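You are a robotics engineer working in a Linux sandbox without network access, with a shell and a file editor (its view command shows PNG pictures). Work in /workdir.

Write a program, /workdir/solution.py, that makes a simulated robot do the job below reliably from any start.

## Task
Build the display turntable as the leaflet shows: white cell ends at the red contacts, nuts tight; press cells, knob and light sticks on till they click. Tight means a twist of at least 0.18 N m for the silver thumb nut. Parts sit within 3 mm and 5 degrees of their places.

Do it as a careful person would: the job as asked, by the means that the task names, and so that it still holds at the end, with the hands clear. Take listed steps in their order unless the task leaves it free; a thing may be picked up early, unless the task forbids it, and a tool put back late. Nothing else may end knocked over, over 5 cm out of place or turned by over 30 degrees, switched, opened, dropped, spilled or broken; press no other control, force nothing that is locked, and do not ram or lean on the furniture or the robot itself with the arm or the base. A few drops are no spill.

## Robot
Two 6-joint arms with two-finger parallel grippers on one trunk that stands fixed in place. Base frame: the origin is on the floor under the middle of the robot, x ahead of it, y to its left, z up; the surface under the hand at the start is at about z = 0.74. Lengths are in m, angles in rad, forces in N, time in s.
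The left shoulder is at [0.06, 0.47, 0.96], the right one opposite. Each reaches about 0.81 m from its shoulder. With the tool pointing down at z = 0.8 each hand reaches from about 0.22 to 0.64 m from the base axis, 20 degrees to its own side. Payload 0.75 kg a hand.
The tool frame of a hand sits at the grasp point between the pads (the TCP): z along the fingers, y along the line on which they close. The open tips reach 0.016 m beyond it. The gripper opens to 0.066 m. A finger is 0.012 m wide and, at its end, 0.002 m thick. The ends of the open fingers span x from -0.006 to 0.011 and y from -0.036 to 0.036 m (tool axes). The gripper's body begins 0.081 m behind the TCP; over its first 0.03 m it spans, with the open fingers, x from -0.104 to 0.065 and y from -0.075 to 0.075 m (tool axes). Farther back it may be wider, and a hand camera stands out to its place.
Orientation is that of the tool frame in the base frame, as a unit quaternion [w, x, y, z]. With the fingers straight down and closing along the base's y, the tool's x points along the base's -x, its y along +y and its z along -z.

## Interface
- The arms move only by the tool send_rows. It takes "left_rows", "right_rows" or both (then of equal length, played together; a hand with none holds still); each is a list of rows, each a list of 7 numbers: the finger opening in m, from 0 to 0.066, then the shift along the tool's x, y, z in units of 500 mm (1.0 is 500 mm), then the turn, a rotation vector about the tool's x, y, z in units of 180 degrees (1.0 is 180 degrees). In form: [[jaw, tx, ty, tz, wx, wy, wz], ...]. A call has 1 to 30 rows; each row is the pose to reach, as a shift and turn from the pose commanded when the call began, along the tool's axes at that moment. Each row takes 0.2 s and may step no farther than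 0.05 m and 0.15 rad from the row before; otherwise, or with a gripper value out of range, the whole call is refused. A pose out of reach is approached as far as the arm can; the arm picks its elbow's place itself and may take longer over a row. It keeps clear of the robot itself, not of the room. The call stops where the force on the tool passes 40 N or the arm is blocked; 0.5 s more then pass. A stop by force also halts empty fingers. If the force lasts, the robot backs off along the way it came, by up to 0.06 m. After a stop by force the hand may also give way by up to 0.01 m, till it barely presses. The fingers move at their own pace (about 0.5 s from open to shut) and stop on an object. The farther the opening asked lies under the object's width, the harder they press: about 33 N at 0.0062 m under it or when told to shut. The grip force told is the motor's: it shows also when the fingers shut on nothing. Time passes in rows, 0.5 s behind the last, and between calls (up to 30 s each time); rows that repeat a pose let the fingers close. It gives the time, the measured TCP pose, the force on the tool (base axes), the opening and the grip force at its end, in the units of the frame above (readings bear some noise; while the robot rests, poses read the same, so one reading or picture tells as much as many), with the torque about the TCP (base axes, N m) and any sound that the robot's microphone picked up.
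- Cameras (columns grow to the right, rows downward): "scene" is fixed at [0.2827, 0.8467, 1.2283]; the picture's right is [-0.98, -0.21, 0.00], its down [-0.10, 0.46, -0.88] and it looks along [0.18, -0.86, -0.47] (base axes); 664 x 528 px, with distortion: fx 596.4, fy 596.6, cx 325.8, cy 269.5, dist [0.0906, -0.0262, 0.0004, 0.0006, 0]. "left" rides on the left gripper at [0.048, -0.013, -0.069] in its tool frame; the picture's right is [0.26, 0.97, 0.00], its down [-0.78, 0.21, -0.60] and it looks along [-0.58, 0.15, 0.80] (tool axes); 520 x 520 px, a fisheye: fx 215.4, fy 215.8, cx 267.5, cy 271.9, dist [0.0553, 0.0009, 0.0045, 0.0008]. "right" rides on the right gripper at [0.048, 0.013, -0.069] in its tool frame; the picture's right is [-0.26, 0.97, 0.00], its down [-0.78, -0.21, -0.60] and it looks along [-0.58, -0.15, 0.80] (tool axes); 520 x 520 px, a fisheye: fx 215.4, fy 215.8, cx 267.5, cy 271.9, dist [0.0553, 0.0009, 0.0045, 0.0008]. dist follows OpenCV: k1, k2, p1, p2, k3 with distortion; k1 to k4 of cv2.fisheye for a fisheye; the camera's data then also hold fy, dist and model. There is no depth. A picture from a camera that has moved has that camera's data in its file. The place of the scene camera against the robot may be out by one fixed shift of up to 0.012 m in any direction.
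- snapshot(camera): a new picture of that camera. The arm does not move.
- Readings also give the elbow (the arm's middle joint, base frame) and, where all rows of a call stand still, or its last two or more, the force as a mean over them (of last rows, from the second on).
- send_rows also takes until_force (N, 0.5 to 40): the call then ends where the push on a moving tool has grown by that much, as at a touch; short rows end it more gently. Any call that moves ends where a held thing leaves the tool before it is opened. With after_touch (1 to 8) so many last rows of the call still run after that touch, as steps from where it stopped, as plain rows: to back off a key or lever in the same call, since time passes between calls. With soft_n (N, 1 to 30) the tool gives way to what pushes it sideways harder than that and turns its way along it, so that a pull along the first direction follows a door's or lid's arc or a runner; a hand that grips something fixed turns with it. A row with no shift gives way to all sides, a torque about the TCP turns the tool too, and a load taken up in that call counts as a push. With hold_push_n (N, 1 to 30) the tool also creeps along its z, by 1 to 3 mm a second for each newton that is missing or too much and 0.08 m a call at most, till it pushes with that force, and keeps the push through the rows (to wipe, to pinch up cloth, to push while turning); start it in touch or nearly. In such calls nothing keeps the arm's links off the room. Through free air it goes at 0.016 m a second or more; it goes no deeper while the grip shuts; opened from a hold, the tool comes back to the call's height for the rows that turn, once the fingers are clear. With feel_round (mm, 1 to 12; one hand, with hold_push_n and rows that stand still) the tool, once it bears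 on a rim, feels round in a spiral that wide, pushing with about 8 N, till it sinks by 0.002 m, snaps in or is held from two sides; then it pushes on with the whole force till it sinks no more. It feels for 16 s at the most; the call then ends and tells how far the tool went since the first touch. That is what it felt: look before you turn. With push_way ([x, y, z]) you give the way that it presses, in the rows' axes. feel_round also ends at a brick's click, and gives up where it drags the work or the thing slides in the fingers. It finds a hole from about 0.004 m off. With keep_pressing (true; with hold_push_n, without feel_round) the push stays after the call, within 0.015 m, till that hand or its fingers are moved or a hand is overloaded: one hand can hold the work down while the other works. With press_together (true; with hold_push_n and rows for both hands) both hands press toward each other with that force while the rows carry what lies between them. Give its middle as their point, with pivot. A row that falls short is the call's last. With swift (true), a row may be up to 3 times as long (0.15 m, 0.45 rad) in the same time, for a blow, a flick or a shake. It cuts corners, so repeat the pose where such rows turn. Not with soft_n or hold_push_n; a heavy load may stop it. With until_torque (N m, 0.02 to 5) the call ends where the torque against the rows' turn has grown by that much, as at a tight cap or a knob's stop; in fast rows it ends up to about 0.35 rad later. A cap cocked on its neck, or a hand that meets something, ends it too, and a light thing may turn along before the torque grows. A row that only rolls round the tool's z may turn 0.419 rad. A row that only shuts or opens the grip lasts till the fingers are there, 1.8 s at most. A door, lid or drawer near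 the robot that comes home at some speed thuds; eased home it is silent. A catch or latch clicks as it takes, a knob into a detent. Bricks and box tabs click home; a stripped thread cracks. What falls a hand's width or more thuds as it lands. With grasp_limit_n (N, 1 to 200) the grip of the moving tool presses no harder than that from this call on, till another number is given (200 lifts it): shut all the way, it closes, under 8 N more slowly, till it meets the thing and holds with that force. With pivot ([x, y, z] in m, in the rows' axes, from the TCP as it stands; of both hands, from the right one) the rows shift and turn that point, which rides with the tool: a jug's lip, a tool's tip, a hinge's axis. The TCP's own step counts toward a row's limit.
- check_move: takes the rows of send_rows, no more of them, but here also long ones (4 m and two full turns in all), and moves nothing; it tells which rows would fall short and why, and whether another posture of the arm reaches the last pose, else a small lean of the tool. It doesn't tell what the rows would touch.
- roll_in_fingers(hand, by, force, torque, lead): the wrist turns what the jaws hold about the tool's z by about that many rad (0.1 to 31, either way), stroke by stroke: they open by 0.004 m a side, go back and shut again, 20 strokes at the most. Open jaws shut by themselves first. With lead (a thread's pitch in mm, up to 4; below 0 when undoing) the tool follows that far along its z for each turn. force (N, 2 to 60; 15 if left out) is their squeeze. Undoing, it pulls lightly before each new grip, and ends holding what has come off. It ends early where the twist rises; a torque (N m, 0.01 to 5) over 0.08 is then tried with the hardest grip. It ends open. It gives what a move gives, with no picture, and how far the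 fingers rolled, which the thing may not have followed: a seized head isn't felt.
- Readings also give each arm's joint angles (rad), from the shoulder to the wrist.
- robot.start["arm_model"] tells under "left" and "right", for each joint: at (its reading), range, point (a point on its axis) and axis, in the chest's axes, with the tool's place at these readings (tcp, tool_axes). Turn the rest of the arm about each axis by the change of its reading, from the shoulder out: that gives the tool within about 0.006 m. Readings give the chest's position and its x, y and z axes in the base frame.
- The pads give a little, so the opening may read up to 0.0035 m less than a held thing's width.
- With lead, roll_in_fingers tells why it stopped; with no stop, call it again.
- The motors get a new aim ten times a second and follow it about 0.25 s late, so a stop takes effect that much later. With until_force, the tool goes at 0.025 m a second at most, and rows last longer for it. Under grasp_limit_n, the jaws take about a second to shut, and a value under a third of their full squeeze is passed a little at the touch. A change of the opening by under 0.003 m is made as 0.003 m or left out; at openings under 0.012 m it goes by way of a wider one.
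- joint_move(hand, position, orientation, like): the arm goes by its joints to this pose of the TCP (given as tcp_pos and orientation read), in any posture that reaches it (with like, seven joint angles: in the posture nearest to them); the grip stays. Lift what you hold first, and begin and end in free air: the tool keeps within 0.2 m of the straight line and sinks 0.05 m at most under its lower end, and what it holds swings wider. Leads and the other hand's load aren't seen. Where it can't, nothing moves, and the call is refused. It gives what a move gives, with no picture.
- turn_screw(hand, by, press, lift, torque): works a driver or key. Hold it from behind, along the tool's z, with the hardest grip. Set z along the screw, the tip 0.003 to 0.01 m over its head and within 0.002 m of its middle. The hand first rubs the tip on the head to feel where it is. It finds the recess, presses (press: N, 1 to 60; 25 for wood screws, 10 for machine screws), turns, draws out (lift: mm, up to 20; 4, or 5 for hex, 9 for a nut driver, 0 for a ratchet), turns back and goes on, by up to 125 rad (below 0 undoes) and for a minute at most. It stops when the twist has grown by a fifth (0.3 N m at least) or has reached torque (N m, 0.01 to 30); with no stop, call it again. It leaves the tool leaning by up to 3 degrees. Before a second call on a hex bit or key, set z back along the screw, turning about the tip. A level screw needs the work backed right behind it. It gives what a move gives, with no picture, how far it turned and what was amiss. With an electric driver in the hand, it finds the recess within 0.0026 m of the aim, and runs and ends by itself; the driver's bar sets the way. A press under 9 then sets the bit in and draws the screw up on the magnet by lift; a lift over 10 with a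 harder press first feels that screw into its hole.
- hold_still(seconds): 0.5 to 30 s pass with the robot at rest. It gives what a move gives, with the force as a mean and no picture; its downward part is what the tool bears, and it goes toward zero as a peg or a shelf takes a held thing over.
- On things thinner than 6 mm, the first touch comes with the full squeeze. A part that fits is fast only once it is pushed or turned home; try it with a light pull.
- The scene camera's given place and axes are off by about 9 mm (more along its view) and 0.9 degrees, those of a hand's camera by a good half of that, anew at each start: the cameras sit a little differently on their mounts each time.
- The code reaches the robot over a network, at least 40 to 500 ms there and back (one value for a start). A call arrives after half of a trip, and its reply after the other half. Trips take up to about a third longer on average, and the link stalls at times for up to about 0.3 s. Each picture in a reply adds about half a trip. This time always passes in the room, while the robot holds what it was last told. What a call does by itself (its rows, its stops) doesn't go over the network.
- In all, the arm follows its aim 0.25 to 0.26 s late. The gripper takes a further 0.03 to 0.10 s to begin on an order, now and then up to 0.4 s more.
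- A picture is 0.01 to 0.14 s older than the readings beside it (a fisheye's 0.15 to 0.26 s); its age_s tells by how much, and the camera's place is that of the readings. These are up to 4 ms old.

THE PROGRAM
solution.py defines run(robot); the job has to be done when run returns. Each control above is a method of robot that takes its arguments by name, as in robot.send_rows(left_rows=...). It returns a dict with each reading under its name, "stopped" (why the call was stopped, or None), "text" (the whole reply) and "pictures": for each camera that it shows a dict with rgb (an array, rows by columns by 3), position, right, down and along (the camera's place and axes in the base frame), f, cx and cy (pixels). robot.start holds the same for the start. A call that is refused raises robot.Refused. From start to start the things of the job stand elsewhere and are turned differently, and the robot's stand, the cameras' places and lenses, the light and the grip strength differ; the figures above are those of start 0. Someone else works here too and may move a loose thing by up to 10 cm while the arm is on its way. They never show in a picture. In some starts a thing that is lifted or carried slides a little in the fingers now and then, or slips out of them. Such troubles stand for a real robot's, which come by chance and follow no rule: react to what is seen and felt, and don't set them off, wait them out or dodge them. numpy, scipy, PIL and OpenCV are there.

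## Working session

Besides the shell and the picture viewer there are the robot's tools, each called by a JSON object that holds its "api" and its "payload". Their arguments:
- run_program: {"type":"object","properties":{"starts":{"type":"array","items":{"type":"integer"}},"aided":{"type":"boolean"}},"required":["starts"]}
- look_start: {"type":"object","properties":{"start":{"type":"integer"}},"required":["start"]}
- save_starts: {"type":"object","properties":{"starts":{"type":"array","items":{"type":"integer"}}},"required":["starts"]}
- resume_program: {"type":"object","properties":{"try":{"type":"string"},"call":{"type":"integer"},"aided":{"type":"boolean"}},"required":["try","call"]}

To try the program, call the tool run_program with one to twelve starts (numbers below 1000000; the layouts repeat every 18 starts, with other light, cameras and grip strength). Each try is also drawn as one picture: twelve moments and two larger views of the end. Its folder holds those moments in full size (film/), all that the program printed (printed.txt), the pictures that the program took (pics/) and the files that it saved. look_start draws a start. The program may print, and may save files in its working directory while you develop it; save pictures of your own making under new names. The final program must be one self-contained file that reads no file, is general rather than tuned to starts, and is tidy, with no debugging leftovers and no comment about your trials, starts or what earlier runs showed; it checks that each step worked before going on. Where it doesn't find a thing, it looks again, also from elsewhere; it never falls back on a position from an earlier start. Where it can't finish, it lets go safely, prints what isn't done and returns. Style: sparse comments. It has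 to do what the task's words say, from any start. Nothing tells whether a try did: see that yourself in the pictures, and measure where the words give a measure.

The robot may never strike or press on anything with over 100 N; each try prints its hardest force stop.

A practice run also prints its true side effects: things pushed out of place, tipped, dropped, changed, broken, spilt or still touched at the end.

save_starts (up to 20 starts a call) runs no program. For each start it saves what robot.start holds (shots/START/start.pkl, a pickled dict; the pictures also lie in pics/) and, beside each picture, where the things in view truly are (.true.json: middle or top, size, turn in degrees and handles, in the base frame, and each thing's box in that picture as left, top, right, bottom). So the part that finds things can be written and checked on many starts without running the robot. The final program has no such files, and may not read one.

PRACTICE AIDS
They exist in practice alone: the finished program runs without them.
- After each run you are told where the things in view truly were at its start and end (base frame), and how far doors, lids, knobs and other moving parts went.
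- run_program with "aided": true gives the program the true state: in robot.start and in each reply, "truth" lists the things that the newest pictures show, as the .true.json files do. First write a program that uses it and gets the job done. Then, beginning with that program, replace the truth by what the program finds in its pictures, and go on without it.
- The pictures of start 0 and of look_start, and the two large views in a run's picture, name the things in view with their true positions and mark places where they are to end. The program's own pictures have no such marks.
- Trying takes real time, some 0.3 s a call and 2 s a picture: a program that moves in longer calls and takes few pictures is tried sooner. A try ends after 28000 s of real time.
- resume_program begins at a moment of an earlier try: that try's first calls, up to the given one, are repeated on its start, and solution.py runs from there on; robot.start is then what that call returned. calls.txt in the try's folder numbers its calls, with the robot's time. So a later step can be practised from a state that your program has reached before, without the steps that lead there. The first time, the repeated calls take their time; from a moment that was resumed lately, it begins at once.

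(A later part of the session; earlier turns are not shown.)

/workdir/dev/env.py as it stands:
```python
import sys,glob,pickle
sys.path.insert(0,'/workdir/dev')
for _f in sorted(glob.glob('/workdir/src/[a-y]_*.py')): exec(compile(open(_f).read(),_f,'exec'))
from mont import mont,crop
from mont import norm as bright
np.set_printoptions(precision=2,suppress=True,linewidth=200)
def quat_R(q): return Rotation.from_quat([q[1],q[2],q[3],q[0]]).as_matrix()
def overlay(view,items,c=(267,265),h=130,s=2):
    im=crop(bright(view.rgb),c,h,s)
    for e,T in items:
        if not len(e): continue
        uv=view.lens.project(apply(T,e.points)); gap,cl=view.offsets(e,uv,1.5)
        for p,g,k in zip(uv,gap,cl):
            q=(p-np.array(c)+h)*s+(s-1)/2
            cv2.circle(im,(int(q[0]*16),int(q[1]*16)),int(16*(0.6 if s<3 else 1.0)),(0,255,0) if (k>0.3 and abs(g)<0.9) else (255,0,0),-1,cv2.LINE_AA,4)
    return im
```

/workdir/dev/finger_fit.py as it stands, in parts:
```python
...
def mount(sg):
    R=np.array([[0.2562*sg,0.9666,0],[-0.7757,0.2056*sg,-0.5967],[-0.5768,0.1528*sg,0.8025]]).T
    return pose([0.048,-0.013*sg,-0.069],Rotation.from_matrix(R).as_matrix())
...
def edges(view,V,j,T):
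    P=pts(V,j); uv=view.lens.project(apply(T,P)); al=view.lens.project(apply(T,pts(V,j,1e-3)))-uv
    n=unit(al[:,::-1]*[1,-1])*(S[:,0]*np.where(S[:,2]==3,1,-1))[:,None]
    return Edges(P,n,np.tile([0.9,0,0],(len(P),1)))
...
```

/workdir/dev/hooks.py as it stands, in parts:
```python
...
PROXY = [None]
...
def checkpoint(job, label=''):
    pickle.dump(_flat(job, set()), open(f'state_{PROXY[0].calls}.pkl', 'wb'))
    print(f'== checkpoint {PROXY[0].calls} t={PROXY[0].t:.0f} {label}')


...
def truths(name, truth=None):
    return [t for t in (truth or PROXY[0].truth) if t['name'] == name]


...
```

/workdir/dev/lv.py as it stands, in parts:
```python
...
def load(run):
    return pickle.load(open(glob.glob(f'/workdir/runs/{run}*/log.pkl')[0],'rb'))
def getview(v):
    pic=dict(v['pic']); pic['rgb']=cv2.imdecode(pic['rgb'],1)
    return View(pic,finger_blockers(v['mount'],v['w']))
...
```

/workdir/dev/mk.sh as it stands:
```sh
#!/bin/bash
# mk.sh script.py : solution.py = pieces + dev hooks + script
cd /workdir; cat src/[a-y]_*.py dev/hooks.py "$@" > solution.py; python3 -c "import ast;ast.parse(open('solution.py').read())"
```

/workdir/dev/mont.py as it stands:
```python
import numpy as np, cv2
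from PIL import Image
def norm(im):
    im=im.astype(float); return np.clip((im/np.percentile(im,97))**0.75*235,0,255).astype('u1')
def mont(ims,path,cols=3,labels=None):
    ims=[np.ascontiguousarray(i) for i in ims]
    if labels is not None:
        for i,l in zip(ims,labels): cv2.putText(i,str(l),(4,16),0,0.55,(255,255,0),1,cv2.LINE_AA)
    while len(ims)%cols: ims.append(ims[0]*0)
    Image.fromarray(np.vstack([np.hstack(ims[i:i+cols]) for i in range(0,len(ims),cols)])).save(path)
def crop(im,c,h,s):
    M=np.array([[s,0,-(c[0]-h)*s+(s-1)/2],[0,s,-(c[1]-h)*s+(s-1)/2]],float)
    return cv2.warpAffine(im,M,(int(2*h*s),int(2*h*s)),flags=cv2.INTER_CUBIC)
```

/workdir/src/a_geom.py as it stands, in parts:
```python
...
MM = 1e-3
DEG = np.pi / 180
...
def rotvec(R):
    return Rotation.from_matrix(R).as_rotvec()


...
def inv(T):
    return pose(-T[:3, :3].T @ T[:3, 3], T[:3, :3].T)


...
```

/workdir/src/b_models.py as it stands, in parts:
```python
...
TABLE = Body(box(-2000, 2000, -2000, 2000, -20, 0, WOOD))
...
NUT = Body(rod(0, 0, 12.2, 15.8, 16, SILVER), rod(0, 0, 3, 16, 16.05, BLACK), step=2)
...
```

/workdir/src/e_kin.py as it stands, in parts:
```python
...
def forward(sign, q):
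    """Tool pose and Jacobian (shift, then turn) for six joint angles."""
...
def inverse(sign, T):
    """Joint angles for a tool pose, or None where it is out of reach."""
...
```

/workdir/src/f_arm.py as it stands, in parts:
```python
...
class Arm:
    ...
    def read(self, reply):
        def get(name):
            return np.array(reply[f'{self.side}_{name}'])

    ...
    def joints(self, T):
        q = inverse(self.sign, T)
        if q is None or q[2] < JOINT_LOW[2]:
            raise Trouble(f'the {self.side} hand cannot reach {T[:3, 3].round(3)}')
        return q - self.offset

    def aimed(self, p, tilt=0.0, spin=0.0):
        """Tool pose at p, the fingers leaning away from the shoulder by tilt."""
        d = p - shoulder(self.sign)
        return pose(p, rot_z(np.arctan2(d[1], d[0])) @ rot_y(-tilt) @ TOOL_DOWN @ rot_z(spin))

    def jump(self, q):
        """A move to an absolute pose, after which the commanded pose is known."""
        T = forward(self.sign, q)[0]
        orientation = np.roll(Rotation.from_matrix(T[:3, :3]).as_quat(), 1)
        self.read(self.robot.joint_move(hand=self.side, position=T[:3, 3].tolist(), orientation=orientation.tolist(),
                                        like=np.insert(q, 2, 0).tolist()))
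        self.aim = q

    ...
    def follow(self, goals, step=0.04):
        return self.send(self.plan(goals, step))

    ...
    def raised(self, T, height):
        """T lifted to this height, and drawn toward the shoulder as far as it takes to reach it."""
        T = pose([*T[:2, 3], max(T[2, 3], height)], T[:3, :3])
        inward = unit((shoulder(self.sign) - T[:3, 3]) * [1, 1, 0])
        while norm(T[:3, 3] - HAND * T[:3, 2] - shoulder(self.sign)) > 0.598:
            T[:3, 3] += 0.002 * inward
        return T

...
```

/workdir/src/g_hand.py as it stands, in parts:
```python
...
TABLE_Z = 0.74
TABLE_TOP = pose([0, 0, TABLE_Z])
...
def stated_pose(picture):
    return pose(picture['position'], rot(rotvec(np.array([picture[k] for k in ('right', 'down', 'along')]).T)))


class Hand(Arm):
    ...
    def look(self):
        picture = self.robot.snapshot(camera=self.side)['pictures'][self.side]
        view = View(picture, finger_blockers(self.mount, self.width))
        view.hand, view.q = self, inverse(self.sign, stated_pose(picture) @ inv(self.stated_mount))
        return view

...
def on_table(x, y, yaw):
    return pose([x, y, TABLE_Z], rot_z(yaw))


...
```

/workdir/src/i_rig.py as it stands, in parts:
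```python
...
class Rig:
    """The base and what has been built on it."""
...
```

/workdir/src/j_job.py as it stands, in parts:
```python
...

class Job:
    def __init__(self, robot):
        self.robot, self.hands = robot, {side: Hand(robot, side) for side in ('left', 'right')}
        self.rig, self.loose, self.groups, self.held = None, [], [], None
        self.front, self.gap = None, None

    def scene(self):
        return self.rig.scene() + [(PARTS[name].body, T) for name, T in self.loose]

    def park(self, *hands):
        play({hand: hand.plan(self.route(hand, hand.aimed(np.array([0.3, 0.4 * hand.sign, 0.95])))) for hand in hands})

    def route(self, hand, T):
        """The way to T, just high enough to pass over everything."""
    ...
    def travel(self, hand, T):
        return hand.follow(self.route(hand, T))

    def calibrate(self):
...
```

```bash
cd /workdir/dev && python3 - <<'E'
from lv import *
LOG,V=load('026')
v=V[354]; view=getview(v); l=[l for l in LOG if l['call']==354][0]
back=inv(v['cam']); oth=[(TABLE,back@TABLE_TOP)]
a=overlay(view,[(view.edges(NUT,back@l['prior'],oth),back@l['prior'])],h=130,s=2.4)
b=overlay(view,[(view.edges(NUT,l['seen'],oth),l['seen'])],h=130,s=2.4)
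mont([a,b],'m1.png',2,['prior','fit'])
E
```

```text
(no output)
```

View /workdir/dev/m1.png

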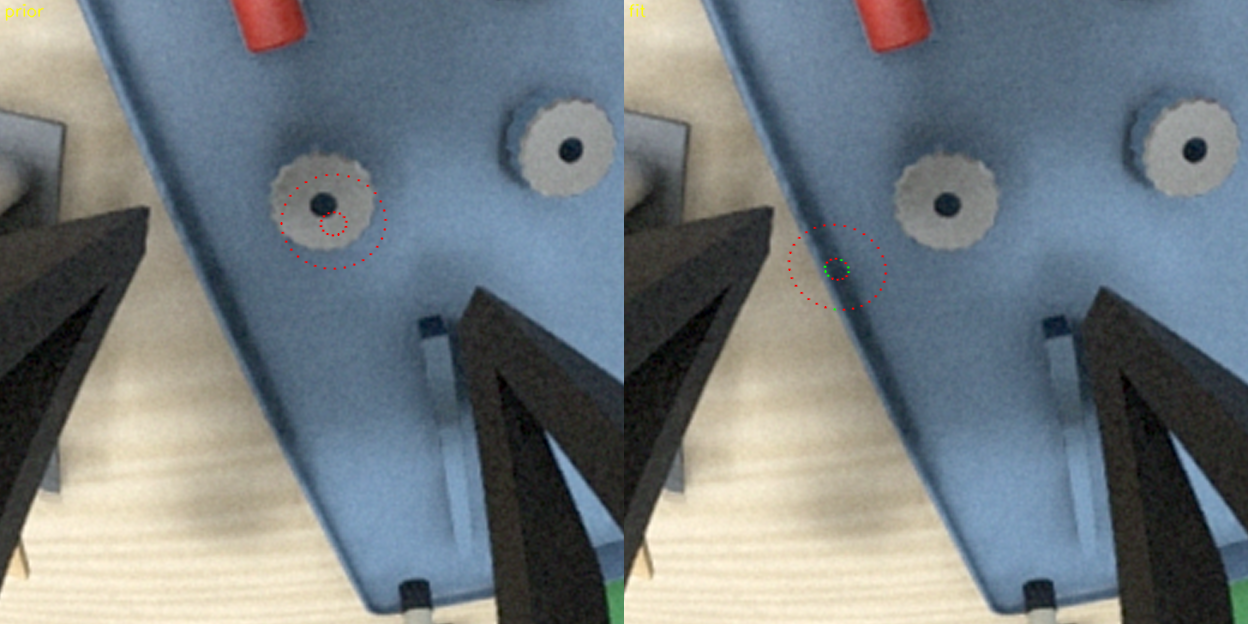

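```bash
cd /workdir
cd dev && python3 - <<'E'
from env import *
ims=[];labs=[]
for s in (0,3,5,8,12,16,21,26,31,34):
    st=pickle.load(open(f'/workdir/shots/{s}/start.pkl','rb'))
    for side in ('left','right'):
        ims.append(cv2.resize(st['pictures'][side]['rgb'][0:400,60:460],(320,320),interpolation=cv2.INTER_AREA)); labs.append(f'{s} {side}')
mont(ims,'m1.png',5,labs)
E
```

```text
(no output)
```

View /workdir/dev/m1.png

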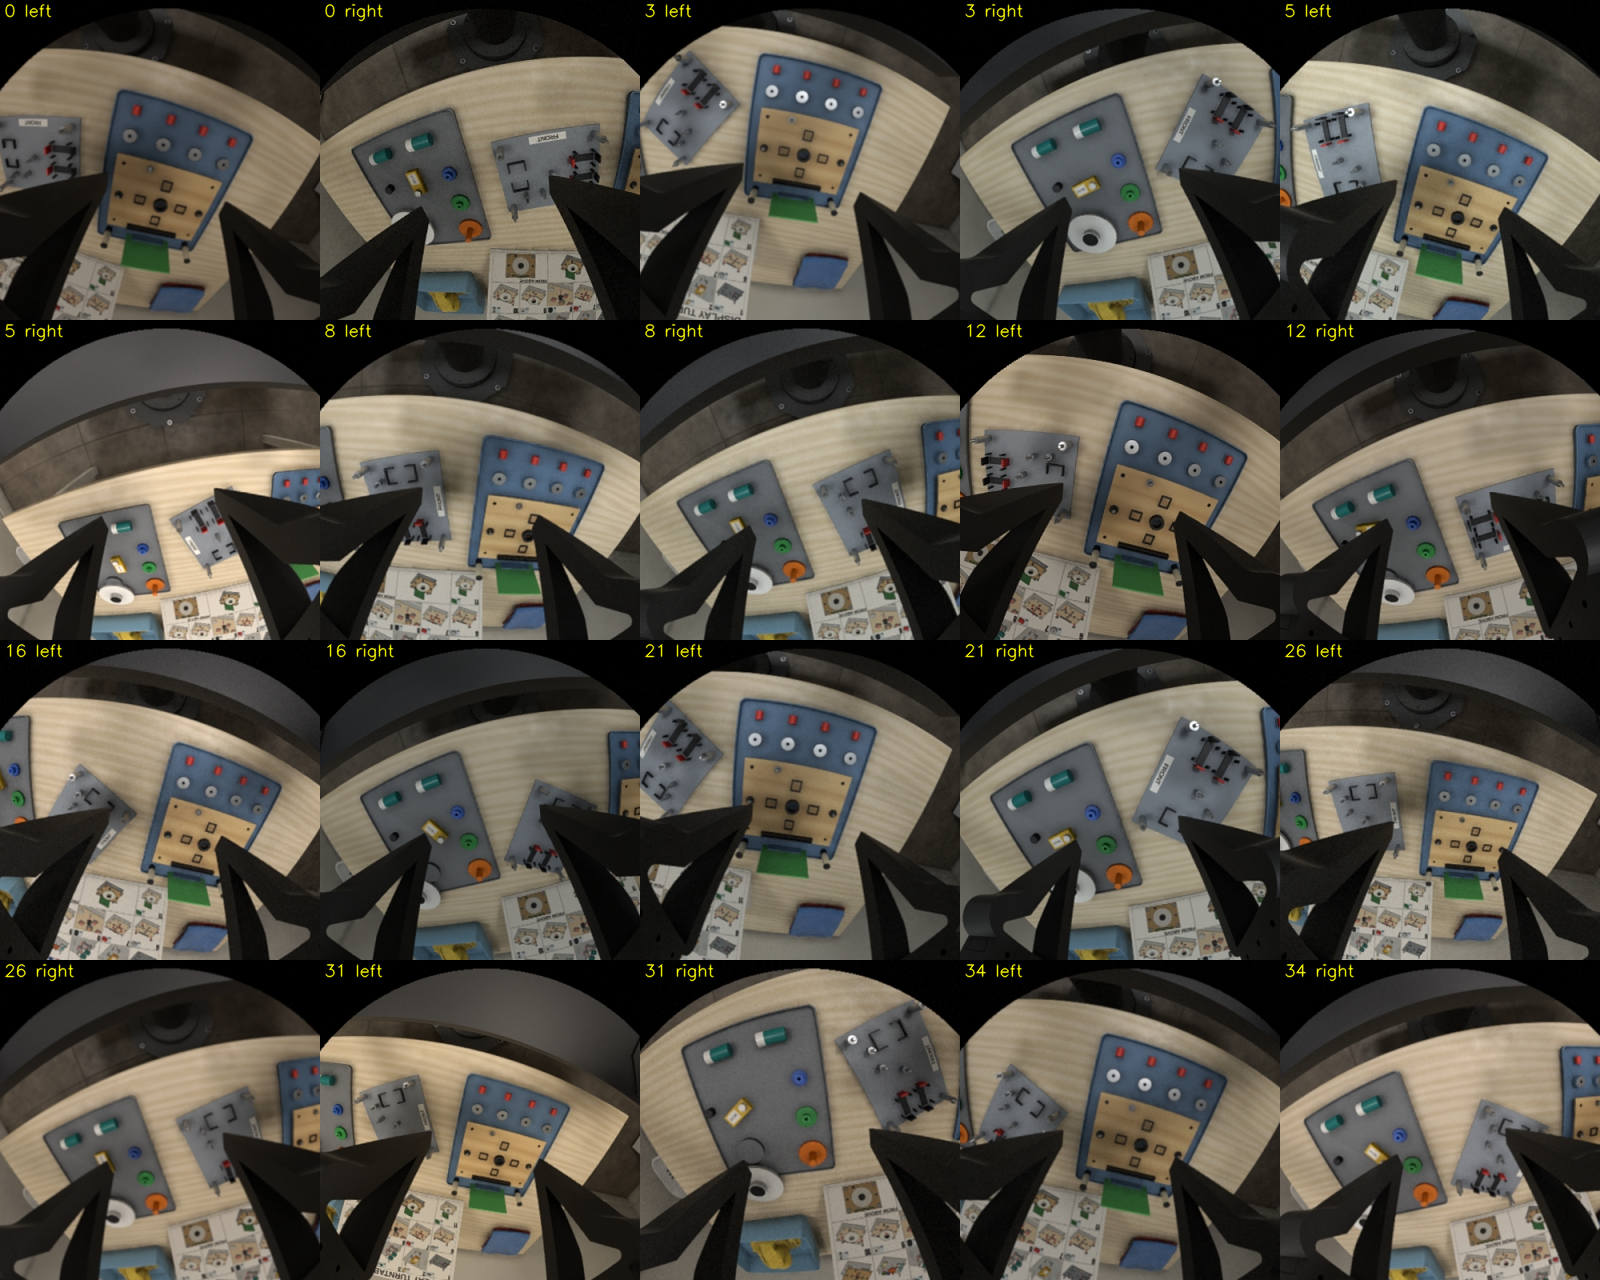

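```bash
cd /workdir && python3 - <<'E'
p='/workdir/src/j_job.py'; s=open(p).read()
s=s.replace('''class Job:
    def __init__''','''def watching(hand, point, distance, tilt=0.25, spin=0.0):
    """Tool pose from which the camera has the point in the clear part of its picture."""
    for lean in np.arange(tilt, 1.2, 0.04):
        T = hand.aimed(point, lean, spin)
        T[:3, 3] -= T[:3, :3] @ (hand.mount[:3, 3] + distance * np.array([-0.12, 0, 1]))
        q = inverse(hand.sign, T)
        if q is not None and q[2] > 0.55:
            break
    return hand.raised(T, 0)


class Job:
    def __init__''')
open(p,'w').write(s)
E
cat > dev/x5.py <<'E'

def main(robot):
    job = Job(PROXY[0]); tr = PROXY[0].start['truth']
    b = truths('turntable base', tr)[0]; job.rig = Rig(on_table(*b['centre'][:2], b['yaw'] * DEG))
    for h in job.hands.values(): h.jump(h.joints(h.aimed(np.array([0.3, 0.4 * h.sign, 0.98]))))
    for h in job.hands.values():
        job.travel(h, watching(h, np.array([0.48, 0.03, TABLE_Z]), 0.36)); h.look(); job.park(h)
    job.calibrate()
    for h in job.hands.values():
        for x, y, d in ((0.48, 0.3, 0.34), (0.42, 0.3, 0.22), (0.6, 0.3, 0.24)):
            job.travel(h, watching(h, np.array([x, y * h.sign, TABLE_Z]), d)); h.look()
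    checkpoint(job); pickle.dump(tr, open('truth0.pkl', 'wb'))
E
dev/mk.sh dev/x5.py
```

```text
(no output)
```

{"api": "run_program", "payload": {"starts": [0,5,8,31,16], "aided": true}}

```text
start 0: the program ran to its end; ended at 107 s after 46 calls; force stops 0; side effects: none; picture: runs/027_start0/film.png
truly, at the start (base frame, m): turntable base middle [0.47, 0.033, 0.77], turned -87.0 degrees; gear motor middle [0.435, -0.25, 0.757], turned 0.0 degrees; green gear middle [0.51, -0.172, 0.754], turned -90.0 degrees; blue gear middle [0.435, -0.172, 0.754], turned -90.0 degrees; orange gear middle [0.593, -0.172, 0.768], turned -90.0 degrees; plywood deck middle [0.516, 0.316, 0.763], turned -92.0 degrees; red wheel middle [0.354, 0.411, 0.751], turned -92.0 degrees; red wheel middle [0.352, 0.351, 0.751], turned -92.0 degrees; red wheel middle [0.35, 0.291, 0.751], turned -92.0 degrees; red wheel middle [0.348, 0.231, 0.751], turned -92.0 degrees; round platter middle [0.562, -0.329, 0.767], turned 91.0 degrees; green backdrop middle [0.634, 0.313, 0.794], turned -92.0 degrees; round cell middle [0.354, -0.205, 0.757], turned -90.0 degrees; round cell middle [0.354, -0.305, 0.757], turned -90.0 degrees; silver thumb nut middle [0.398, 0.41, 0.752], turned -92.0 degrees; silver thumb nut middle [0.397, 0.35, 0.752], turned -92.0 degrees
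truly, at the end (base frame, m): turntable base middle [0.47, 0.033, 0.77], turned -87.0 degrees; gear motor middle [0.435, -0.25, 0.757], turned 0.0 degrees; green gear middle [0.51, -0.172, 0.754], turned -90.0 degrees; blue gear middle [0.435, -0.172, 0.754], turned -90.0 degrees; orange gear middle [0.593, -0.172, 0.768], turned -90.0 degrees; plywood deck middle [0.516, 0.316, 0.763], turned -92.0 degrees; red wheel middle [0.354, 0.411, 0.751], turned -92.0 degrees; red wheel middle [0.352, 0.351, 0.751], turned -92.0 degrees; red wheel middle [0.35, 0.291, 0.751], turned -92.0 degrees; red wheel middle [0.348, 0.231, 0.751], turned -92.0 degrees; round platter middle [0.562, -0.329, 0.767], turned 91.0 degrees; green backdrop middle [0.634, 0.313, 0.794], turned -92.0 degrees; round cell middle [0.354, -0.205, 0.757], turned -90.0 degrees; round cell middle [0.354, -0.305, 0.757], turned -90.0 degrees; silver thumb nut middle [0.398, 0.41, 0.752], turned -92.0 degrees; silver thumb nut middle [0.397, 0.35, 0.752], turned -92.0 degrees
34@90 calibrated 12 1.1 [0.466 0.0283] -87.3
== checkpoint 46 t=106

start 5: the program ran to its end; ended at 97 s after 46 calls; force stops 0; side effects: none; picture: runs/027_start5/film.png
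truly, at the start (base frame, m): turntable base middle [0.509, 0.034, 0.77], turned 20.0 degrees; gear motor middle [0.551, -0.254, 0.757], turned -179.0 degrees; green gear middle [0.585, -0.17, 0.754], turned -92.0 degrees; blue gear middle [0.51, -0.168, 0.754], turned -92.0 degrees; orange gear middle [0.668, -0.173, 0.768], turned -92.0 degrees; plywood deck middle [0.555, 0.315, 0.763], turned -90.0 degrees; red wheel middle [0.39, 0.405, 0.751], turned -90.0 degrees; red wheel middle [0.39, 0.345, 0.751], turned -90.0 degrees; red wheel middle [0.39, 0.285, 0.751], turned -90.0 degrees; red wheel middle [0.39, 0.225, 0.751], turned -90.0 degrees; round platter middle [0.69, -0.32, 0.765], turned -117.0 degrees; green backdrop middle [0.673, 0.315, 0.794], turned -90.0 degrees; round cell middle [0.428, -0.198, 0.757], turned -92.0 degrees; round cell middle [0.424, -0.298, 0.757], turned -92.0 degrees; silver thumb nut middle [0.435, 0.405, 0.752], turned -90.0 degrees; silver thumb nut middle [0.435, 0.345, 0.752], turned -90.0 degrees
truly, at the end (base frame, m): turntable base middle [0.509, 0.034, 0.77], turned 20.0 degrees; gear motor middle [0.551, -0.254, 0.757], turned -179.0 degrees; green gear middle [0.585, -0.17, 0.754], turned -92.0 degrees; blue gear middle [0.51, -0.168, 0.754], turned -92.0 degrees; orange gear middle [0.668, -0.173, 0.768], turned -92.0 degrees; plywood deck middle [0.555, 0.315, 0.763], turned -90.0 degrees; red wheel middle [0.39, 0.405, 0.751], turned -90.0 degrees; red wheel middle [0.39, 0.345, 0.751], turned -90.0 degrees; red wheel middle [0.39, 0.285, 0.751], turned -90.0 degrees; red wheel middle [0.39, 0.225, 0.751], turned -90.0 degrees; round platter middle [0.69, -0.32, 0.765], turned -117.0 degrees; green backdrop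 middle [0.673, 0.315, 0.794], turned -90.0 degrees; round cell middle [0.428, -0.198, 0.757], turned -92.0 degrees; round cell middle [0.424, -0.298, 0.757], turned -92.0 degrees; silver thumb nut middle [0.435, 0.405, 0.752], turned -90.0 degrees; silver thumb nut middle [0.435, 0.345, 0.752], turned -90.0 degrees
34@83 calibrated 12 2.22 [0.514 0.0353] 20.4
== checkpoint 46 t=97

start 8: the program ran to its end; ended at 102 s after 46 calls; force stops 0; side effects: none; picture: runs/027_start8/film.png
truly, at the start (base frame, m): turntable base middle [0.474, -0.008, 0.77], turned -168.0 degrees; gear motor middle [0.435, -0.3, 0.757], turned 0.0 degrees; green gear middle [0.51, -0.222, 0.754], turned -90.0 degrees; blue gear middle [0.435, -0.222, 0.754], turned -90.0 degrees; orange gear middle [0.593, -0.222, 0.768], turned -90.0 degrees; plywood deck middle [0.502, 0.267, 0.763], turned -87.0 degrees; red wheel middle [0.333, 0.349, 0.751], turned -87.0 degrees; red wheel middle [0.335, 0.289, 0.751], turned -87.0 degrees; red wheel middle [0.338, 0.229, 0.751], turned -87.0 degrees; red wheel middle [0.341, 0.169, 0.751], turned -87.0 degrees; round platter middle [0.597, -0.356, 0.767], turned 126.0 degrees; green backdrop middle [0.62, 0.273, 0.794], turned -87.0 degrees; round cell middle [0.354, -0.255, 0.757], turned -90.0 degrees; round cell middle [0.354, -0.355, 0.757], turned -90.0 degrees; silver thumb nut middle [0.378, 0.351, 0.752], turned -87.0 degrees; silver thumb nut middle [0.38, 0.291, 0.752], turned -87.0 degrees
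truly, at the end (base frame, m): turntable base middle [0.474, -0.008, 0.77], turned -168.0 degrees; gear motor middle [0.435, -0.3, 0.757], turned 0.0 degrees; green gear middle [0.51, -0.222, 0.754], turned -90.0 degrees; blue gear middle [0.435, -0.222, 0.754], turned -90.0 degrees; orange gear middle [0.593, -0.222, 0.768], turned -90.0 degrees; plywood deck middle [0.502, 0.267, 0.763], turned -87.0 degrees; red wheel middle [0.341, 0.169, 0.751], turned -87.0 degrees; round platter middle [0.597, -0.356, 0.767], turned 126.0 degrees; green backdrop middle [0.62, 0.273, 0.794], turned -87.0 degrees; round cell middle [0.354, -0.255, 0.757], turned -90.0 degrees; round cell middle [0.354, -0.355, 0.757], turned -90.0 degrees; silver thumb nut middle [0.383, 0.231, 0.752], turned -87.0 degrees; silver thumb nut middle [0.386, 0.171, 0.752], turned -87.0 degrees; speed knob middle [0.463, -0.369, 0.752], turned 176.0 degrees; light stick middle [0.61, 0.372, 0.775], turned -87.0 degrees; light stick middle [0.62, 0.173, 0.775], turned -87.0 degrees
34@87 calibrated 12 0.85 [0.473 -0.00563] -168
== checkpoint 46 t=102

start 31: the program ran to its end; ended at 97 s after 46 calls; force stops 0; side effects: none; picture: runs/027_start31/film.png
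truly, at the start (base frame, m): turntable base middle [0.414, -0.065, 0.77], turned -159.0 degrees; gear motor middle [0.429, -0.389, 0.757], turned 115.0 degrees; green gear middle [0.475, -0.262, 0.754], turned -94.0 degrees; blue gear middle [0.4, -0.257, 0.754], turned -94.0 degrees; orange gear middle [0.558, -0.268, 0.768], turned -94.0 degrees; plywood deck middle [0.455, 0.215, 0.763], turned -90.0 degrees; red wheel middle [0.29, 0.305, 0.751], turned -90.0 degrees; red wheel middle [0.29, 0.245, 0.751], turned -90.0 degrees; red wheel middle [0.29, 0.185, 0.751], turned -90.0 degrees; red wheel middle [0.29, 0.125, 0.751], turned -90.0 degrees; round platter middle [0.614, -0.419, 0.761], turned -57.0 degrees; green backdrop middle [0.573, 0.215, 0.794], turned -90.0 degrees; round cell middle [0.317, -0.283, 0.757], turned -94.0 degrees; round cell middle [0.31, -0.383, 0.757], turned -94.0 degrees; silver thumb nut middle [0.335, 0.305, 0.752], turned -90.0 degrees; silver thumb nut middle [0.335, 0.245, 0.752], turned -90.0 degrees
truly, at the end (base frame, m): turntable base middle [0.414, -0.065, 0.77], turned -159.0 degrees; gear motor middle [0.429, -0.389, 0.757], turned 115.0 degrees; green gear middle [0.475, -0.262, 0.754], turned -94.0 degrees; blue gear middle [0.4, -0.257, 0.754], turned -94.0 degrees; orange gear middle [0.558, -0.268, 0.768], turned -94.0 degrees; plywood deck middle [0.455, 0.215, 0.763], turned -90.0 degrees; red wheel middle [0.29, 0.305, 0.751], turned -90.0 degrees; red wheel middle [0.29, 0.245, 0.751], turned -90.0 degrees; red wheel middle [0.29, 0.185, 0.751], turned -90.0 degrees; red wheel middle [0.29, 0.125, 0.751], turned -90.0 degrees; round platter middle [0.614, -0.419, 0.761], turned -57.0 degrees; green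 backdrop middle [0.573, 0.215, 0.794], turned -90.0 degrees; round cell middle [0.317, -0.283, 0.757], turned -94.0 degrees; round cell middle [0.31, -0.383, 0.757], turned -94.0 degrees; silver thumb nut middle [0.335, 0.305, 0.752], turned -90.0 degrees; silver thumb nut middle [0.335, 0.245, 0.752], turned -90.0 degrees
34@83 calibrated 12 1.67 [0.415 -0.0639] -159
== checkpoint 46 t=97

start 16: the program ran to its end; ended at 104 s after 46 calls; force stops 0; side effects: none; picture: runs/027_start16/film.png
truly, at the start (base frame, m): turntable base middle [0.478, -0.027, 0.77], turned 150.0 degrees; gear motor middle [0.402, -0.288, 0.757], turned 29.0 degrees; green gear middle [0.45, -0.222, 0.754], turned -88.0 degrees; blue gear middle [0.375, -0.225, 0.754], turned -88.0 degrees; orange gear middle [0.533, -0.218, 0.768], turned -88.0 degrees; plywood deck middle [0.455, 0.265, 0.763], turned -90.0 degrees; red wheel middle [0.29, 0.355, 0.751], turned -90.0 degrees; red wheel middle [0.29, 0.295, 0.751], turned -90.0 degrees; red wheel middle [0.29, 0.235, 0.751], turned -90.0 degrees; red wheel middle [0.29, 0.175, 0.751], turned -90.0 degrees; round platter middle [0.576, -0.416, 0.764], turned -41.0 degrees; green backdrop middle [0.573, 0.265, 0.794], turned -90.0 degrees; round cell middle [0.295, -0.262, 0.757], turned -88.0 degrees; round cell middle [0.299, -0.362, 0.757], turned -88.0 degrees; silver thumb nut middle [0.335, 0.355, 0.752], turned -90.0 degrees; silver thumb nut middle [0.335, 0.295, 0.752], turned -90.0 degrees
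truly, at the end (base frame, m): turntable base middle [0.478, -0.027, 0.77], turned 150.0 degrees; gear motor middle [0.402, -0.288, 0.757], turned 29.0 degrees; green gear middle [0.45, -0.222, 0.754], turned -88.0 degrees; blue gear middle [0.375, -0.225, 0.754], turned -88.0 degrees; orange gear middle [0.533, -0.218, 0.768], turned -88.0 degrees; plywood deck middle [0.455, 0.265, 0.763], turned -90.0 degrees; red wheel middle [0.29, 0.355, 0.751], turned -90.0 degrees; red wheel middle [0.29, 0.295, 0.751], turned -90.0 degrees; red wheel middle [0.29, 0.235, 0.751], turned -90.0 degrees; red wheel middle [0.29, 0.175, 0.751], turned -90.0 degrees; round platter middle [0.576, -0.416, 0.764], turned -41.0 degrees; green backdrop middle [0.573, 0.265, 0.794], turned -90.0 degrees; silver thumb nut middle [0.335, 0.355, 0.752], turned -90.0 degrees; silver thumb nut middle [0.335, 0.295, 0.752], turned -90.0 degrees; silver thumb nut middle [0.335, 0.235, 0.752], turned -90.0 degrees; silver thumb nut middle [0.335, 0.175, 0.752], turned -90.0 degrees
34@88 calibrated 12 1.09 [0.481 -0.0266] 150
== checkpoint 46 t=103
```

```bash
cd /workdir/dev && python3 - <<'E'
from lv import *
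ims=[];labs=[]
for r in ('027_start5','027_start31'):
    LOG,V=load(r); ks=sorted(V); print(ks)
    for k in ks[:2]+ks[-6:]:
        ims.append(cv2.resize(bright(getview(V[k]).rgb)[20:440,50:470],(400,400),interpolation=cv2.INTER_AREA)); labs.append(f'{r[4:]} {k}')
mont(ims,'m1.png',4,labs)
E
```

```text
[4, 7, 10, 12, 14, 16, 18, 20, 23, 25, 27, 29, 31, 33, 36, 38, 40, 42, 44, 46]
[4, 7, 10, 12, 14, 16, 18, 20, 23, 25, 27, 29, 31, 33, 36, 38, 40, 42, 44, 46]
```

View /workdir/dev/m1.png

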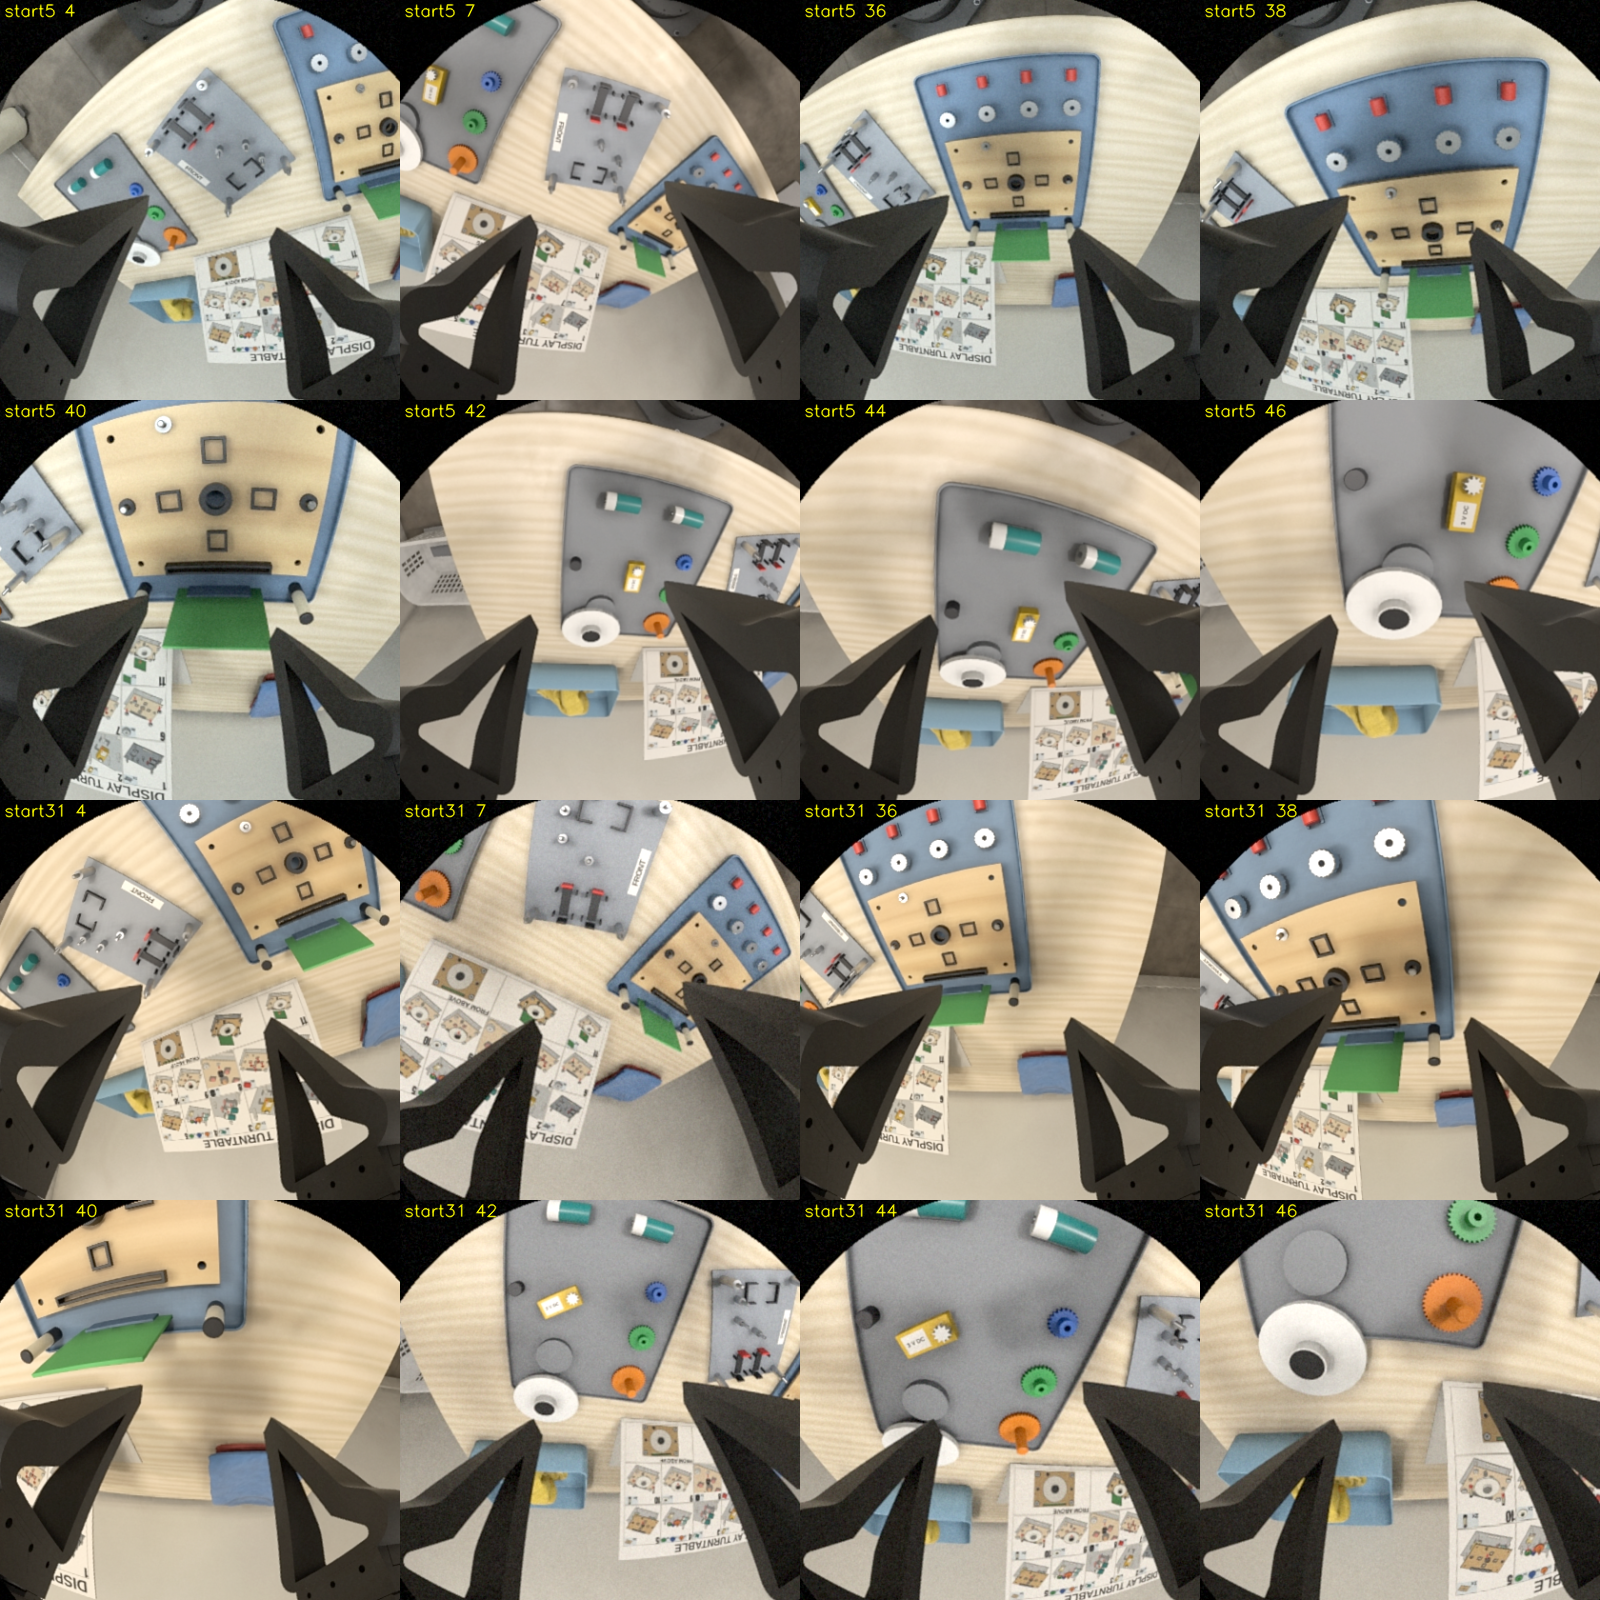

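```bash
cd /workdir/dev && cat > ds.py <<'E'
"""dataset helper: calibrated views of a run"""
from lv import *
class H: 
    def camera(s,q): return forward(s.sign,q+s.offset)[0]@s.mount
def dataset(run,call=None):
    LOG,V=load(run); d=glob.glob(f'/workdir/runs/{run}*')[0]
    f=sorted(glob.glob(d+'/state_*.pkl'),key=lambda x:int(x.split('_')[-1][:-4]))[-1] if call is None else f'{d}/state_{call}.pkl'
    st=pickle.load(open(f,'rb')); hands={}
    for k,h in st[4]['hands'].items():
        hands[k]=H(); hands[k].__dict__.update(h[4])
    views={}
    for k,v in V.items():
        w=getview(v); w.hand=hands[v['side']]; w.q=v['q']; w.call=k; w.truth=v['truth']; views[k]=w
    return views,hands,st[4]['rig'][4]['T'],LOG
E
python3 - <<'E'
from ds import *
for r in ('027_start5','027_start31','027_start0'):
    views,hands,T,LOG=dataset(r); print(r,{k:(h.offset*1e3).round() for k,h in hands.items()})
    last={l['call']:l for l in LOG}
    for k,l in last.items():
        v=views[k]; D=inv(T)@v.hand.camera(v.q)@l['seen']
        W=v.hand.camera(v.q)@l['seen']
        print(k,v.hand.side[0],round(l['score'],2),l['count'],((W-T)[:3,3]/MM).round(1),(rotvec(W[:3,:3]@T[:3,:3].T)/DEG).round(2),v.q.round(1))
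E
```

```text
027_start5 {'left': array([-29.,  -2.,   2.,  61.,  -7.,  25.]), 'right': array([ -8.,  -3.,   2.,  20., -35., -58.])}
10 l 0.84 706 [ 0.6 -1.6  0. ] [-0.05  0.04 -0.08] [ 0.8  0.7  1.1 -0.   1.4  0. ]
12 l 0.72 917 [ 1.2 -0.1  0.1] [-0.23 -0.03  0.19] [ 0.8  0.6  1.3  0.   0.6 -0. ]
14 l 0.75 708 [-0.3  0.5 -0.1] [ 0.59 -0.05 -0.09] [ 0.7  0.8  0.9 -0.   1.3 -1.6]
16 l 0.77 780 [-1.4 -0.  -0.3] [-0.03  0.11  0.32] [0.8 0.6 1.3 0.  1.  1.6]
18 l 0.78 669 [-0.3  0.1  0.1] [ 0.25 -0.2  -0.18] [ 0.8  0.   2.2  0.   0.2 -0. ]
20 l 0.82 688 [0.3 0.4 0.2] [0.13 0.17 0.1 ] [ 0.8  0.8  1.  -0.   1.3 -0.3]
23 r 0.75 801 [0.1 2.7 0.4] [-0.21  0.4   0.35] [ 0.8  0.9  0.7 -0.   1.6  0. ]
25 r 0.71 804 [3.2 2.6 0.8] [ 0.26 -0.44  0.14] [ 0.8  0.8  1.   0.   0.8 -0. ]
27 r 0.72 771 [-0.6 -0.4 -0.1] [-0.03  0.27 -0.47] [ 0.9  0.9  0.6 -0.   1.4  1.6]
29 r 0.71 694 [ 0.1 -0.8 -0.4] [-0.68 -0.21  0.86] [ 0.8  0.8  0.9 -0.   1.1 -1.6]
31 r 0.62 431 [-0.6 -0.3  0.7] [-0.06  0.16 -0.58] [ 0.8  0.2  2.1 -0.   0.2  0. ]
33 r 0.73 855 [-0.1 -1.5 -1.3] [-0.63  0.71 -0.46] [ 0.8  1.   0.6 -0.   1.5  0.3]
027_start31 {'left': array([ 26.,   4.,  -5., -68.,  -1.,  23.]), 'right': array([  9.,   0.,   7., -16., -32., -15.])}
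10 l 0.83 636 [ 0.4 -1.6 -0.6] [ 0.05  0.22 -0.1 ] [ 1.   0.7  1.   0.   1.4 -0. ]
12 l 0.79 852 [ 0.8 -1.3 -0.6] [-0.25 -0.17  0.  ] [ 1.   0.7  1.2 -0.   0.7 -0. ]
14 l 0.84 995 [-0.   0.7  0.4] [ 0.34 -0.01 -0.52] [ 0.9  0.9  0.8 -0.   1.4 -1.6]
16 l 0.83 783 [-1.9 -0.2  0. ] [-0.03  0.26  0.47] [ 1.1  0.7  1.2 -0.   1.   1.6]
18 l 0.84 676 [-0.2  0.6  0.5] [-0.03  0.07 -0.38] [ 1.   0.1  2.2  0.   0.2 -0. ]
20 l 0.79 745 [0.6 0.9 0.5] [ 0.16 -0.11  0.11] [ 1.   0.9  0.9 -0.   1.4 -0.3]
23 r 0.76 877 [ 0.7  1.2 -0.4] [-0.19  0.14  0.36] [0.9 0.3 1.6 0.  1.2 0. ]
25 r 0.77 826 [0.9 1.1 0.4] [ 0.26 -0.06 -0.09] [ 0.9  0.4  1.8  0.   0.4 -0. ]
27 r 0.8 769 [-0.6 -1.3  0.5] [ 0.17  0.64 -0.19] [ 0.9  0.4  1.5 -0.   1.1  1.6]
29 r 0.77 824 [ 0.3 -1.2 -0.1] [ 0.21 -0.1   0.43] [ 0.8  0.3  1.7 -0.   0.8 -1.6]
31 r 0.74 672 [-0.6  0.3  0.5] [ 0.26  0.35 -0.22] [ 0.9 -0.2  2.5 -0.   0.1  0. ]
33 r 0.78 927 [-0.2 -0.5 -0.7] [-0.39  0.45  0.16] [ 0.9  0.5  1.6 -0.   1.1  0.3]
027_start0 {'left': array([ 28.,   2.,  -3., -34., -12.,  36.]), 'right': array([  34.,    0.,    6., -101.,   10.,   -4.])}
10 l 0.88 828 [ 0.1 -0.3  0.3] [ 0.12 -0.04 -0.17] [0.8 0.5 1.3 0.  1.3 0. ]
12 l 0.75 931 [-0.9 -0.6 -0. ] [-0.12  0.3  -0.08] [ 0.8  0.6  1.5 -0.   0.5 -0. ]
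14 l 0.79 870 [-0.   0.4 -0.2] [-0.09 -0.31 -0.26] [ 0.7  0.6  1.2  0.   1.2 -1.6]
16 l 0.79 870 [ 0.3  0.2 -0.4] [-0.07  0.19 -0.13] [ 0.9  0.5  1.4 -0.   0.9  1.6]
18 l 0.74 673 [0.6 0.2 0.2] [-0.44  0.13 -0.05] [ 0.8 -0.1  2.3  0.   0.1 -0. ]
20 l 0.78 910 [-0.3  0.6  0.2] [ 0.15  0.02 -0.11] [ 0.8  0.7  1.2 -0.   1.2 -0.3]
23 r 0.83 739 [ 0.1 -0.9  0.8] [-0.28  0.12  0.14] [0.9 0.8 0.9 0.  1.5 0. ]
25 r 0.74 851 [-1.1  0.7 -0.3] [0.22 0.22 0.13] [ 0.9  0.7  1.2  0.   0.7 -0. ]
27 r 0.78 918 [ 0.3  0.4 -0.8] [-0.1   0.3   0.14] [ 1.   0.9  0.7 -0.   1.4  1.6]
29 r 0.82 931 [ 0.4 -0.5 -0.3] [0.41 0.2  0.21] [ 0.8  0.7  1.1  0.   1.  -1.6]
31 r 0.82 729 [0.2 0.2 0.8] [ 0.17  0.16 -0.08] [ 0.9  0.1  2.2  0.   0.2 -0. ]
33 r 0.73 676 [-0.1 -0.5  0.2] [-0.08  0.06  0.27] [0.9 0.9 0.8 0.  1.4 0.3]
```

```bash
cd /workdir/dev && python3 - <<'E'
from ds import *
for r in ('027_start5','027_start31','027_start0'):
    LOG,V=load(r); M={m['call']:m for m in pickle.load(open(f'/workdir/runs/{r}/moves.pkl','rb'))}
    print(r, open(f'/workdir/runs/{r}/calls.txt').read().split('\n')[21:26])
    for k in list(V)[2:14]:
        m=M[k-1]; sg=1 if m['side']=='left' else -1
        a=m['aims']; v=(forward(sg,a[-1])[0]-forward(sg,a[-2])[0])[:3,3]/0.2
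        print(k,round(V[k]['pic'].get('age_s',-1),2),'moved after call',((forward(sg,V[k]['q'])[0]-forward(sg,m['q'])[0])[:3,3]/MM).round(1),'last speed mm/s',(v/MM).round())
E
```

```text
027_start5 ['22 54.9 s send_rows', '23 55.0 s snapshot', '24 58.0 s send_rows', '25 58.1 s snapshot', '26 62.6 s send_rows']
10 0.16 moved after call [ 1.3 -0.5  0.3] last speed mm/s [ 30. -88. -18.]
12 0.15 moved after call [ 0.9  0.  -0. ] last speed mm/s [ 34. -31. -17.]
14 0.15 moved after call [ 1.  -1.7  0.2] last speed mm/s [-2. 19.  6.]
16 0.16 moved after call [-1.2 -0.6 -0.3] last speed mm/s [-10. -10.   0.]
18 0.17 moved after call [0.7 0.1 0. ] last speed mm/s [-24.  41.   3.]
20 0.15 moved after call [ 1.3 -0.4  0.3] last speed mm/s [ 18. -17. -19.]
23 0.24 moved after call [-0.7  2.   0.1] last speed mm/s [ 10.  60. -17.]
25 0.23 moved after call [-0.5  1.7  0.9] last speed mm/s [ 30.  35. -18.]
27 0.24 moved after call [-0.9 -0.7 -0.3] last speed mm/s [-18.  -3.   5.]
29 0.23 moved after call [-2.8  2.4  0.2] last speed mm/s [ 10. -10.   0.]
31 0.24 moved after call [-0.9  1.5  1.3] last speed mm/s [-40. -27.   3.]
33 0.25 moved after call [-0.4  0.9 -0. ] last speed mm/s [  6.   7. -18.]
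027_start31 ['22 55.9 s send_rows', '23 56.0 s snapshot', '24 59.1 s send_rows', '25 59.2 s snapshot', '26 64.0 s send_rows']
10 0.23 moved after call [ 1.6 -0.1 -0.5] last speed mm/s [ -0. -86. -17.]
12 0.24 moved after call [ 1.2  0.1 -0.9] last speed mm/s [ 25. -39. -16.]
14 0.24 moved after call [ 2.  -1.2  0.2] last speed mm/s [ 2. 19.  5.]
16 0.25 moved after call [-0.6 -0.7 -0.2] last speed mm/s [-12.  -8.   0.]
18 0.23 moved after call [ 1.   0.5 -0.5] last speed mm/s [-16.  45.   3.]
20 0.26 moved after call [1.6 0.2 0. ] last speed mm/s [ 12. -17. -20.]
23 0.21 moved after call [-0.7  1.6 -0.3] last speed mm/s [ 11. 145. -28.]
25 0.21 moved after call [-1.3  1.4  0.8] last speed mm/s [ 31.  34. -18.]
27 0.21 moved after call [ 0.1 -1.2  0.6] last speed mm/s [-18.  -3.   6.]
29 0.21 moved after call [-3.4 -0.1 -0.3] last speed mm/s [11. -9. -0.]
31 0.21 moved after call [-1.1  1.5  1.5] last speed mm/s [-38. -26.   2.]
33 0.22 moved after call [-0.4  1.4  0.1] last speed mm/s [ 31.  34. -30.]
027_start0 ['22 59.1 s send_rows', '23 59.4 s snapshot', '24 62.8 s send_rows', '25 63.0 s snapshot', '26 67.8 s send_rows']
10 0.22 moved after call [0.  0.1 0. ] last speed mm/s [  30. -119.  -21.]
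12 0.24 moved after call [-0.6  0.3 -0.3] last speed mm/s [ 31. -35. -18.]
14 0.25 moved after call [ 0.2  2.2 -0.4] last speed mm/s [-1. 19.  6.]
16 0.22 moved after call [1.1 0.1 0.1] last speed mm/s [-10.  -9.   0.]
18 0.24 moved after call [-0.7  0.8 -0.5] last speed mm/s [-23.  41.   3.]
20 0.23 moved after call [-0.3  1.   0. ] last speed mm/s [ 25. -27. -24.]
23 0.19 moved after call [-0.9 -1.5  0.2] last speed mm/s [ 10.  79. -17.]
25 0.17 moved after call [-0.8 -1.  -0.8] last speed mm/s [ 27.  35. -17.]
27 0.2 moved after call [ 0.8  0.9 -0.2] last speed mm/s [-19.  -4.   7.]
29 0.17 moved after call [ 1.6 -3.6 -0.5] last speed mm/s [11. -9. -0.]
31 0.19 moved after call [-1.3 -1.1 -0.5] last speed mm/s [-38. -29.   3.]
33 0.19 moved after call [-0.7 -1.   0.5] last speed mm/s [  9.  11. -17.]
```

```bash
cd /workdir && cat > dev/x5.py <<'E'

def main(robot):
    job = Job(PROXY[0]); h = job.hands['right']
    print(h.stated_mount[:3, 3] / MM, rotvec(h.stated_mount[:3, :3]) / DEG)
    h.jump(h.joints(h.aimed(np.array([0.3, 0.4 * h.sign, 0.98]))))
    for p, spin in (((0.42, -0.1, 0.9), 0), ((0.42, -0.2, 0.92), 1.5), ((0.36, -0.1, 0.88), -1.5)):
        h.follow(h.route(h.aimed(np.array(p), 0, spin), 0.9)); T0 = h.tool; t0 = PROXY[0].t
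        for k in range(4):
            o = PROXY[0].snapshot(camera='right'); pic = o['pictures']['right']
            if 'right_tcp_pos' in o: h.read(o)
            M = inv(h.tool) @ stated_pose(pic)
            print(round(o.get('t', 0) - t0, 2), 'moved', (h.tool - T0)[:3, 3] / MM, 'mount', M[:3, 3] / MM, rotvec(M[:3, :3]) / DEG, 'cam', (np.array(pic['position']) - T0[:3, 3]) / MM)
            time.sleep(0.2 * k * k + 0.1)
    print(list(o), o['text'][:300])
E
dev/mk.sh dev/x5.py
```

```text
(no output)
```

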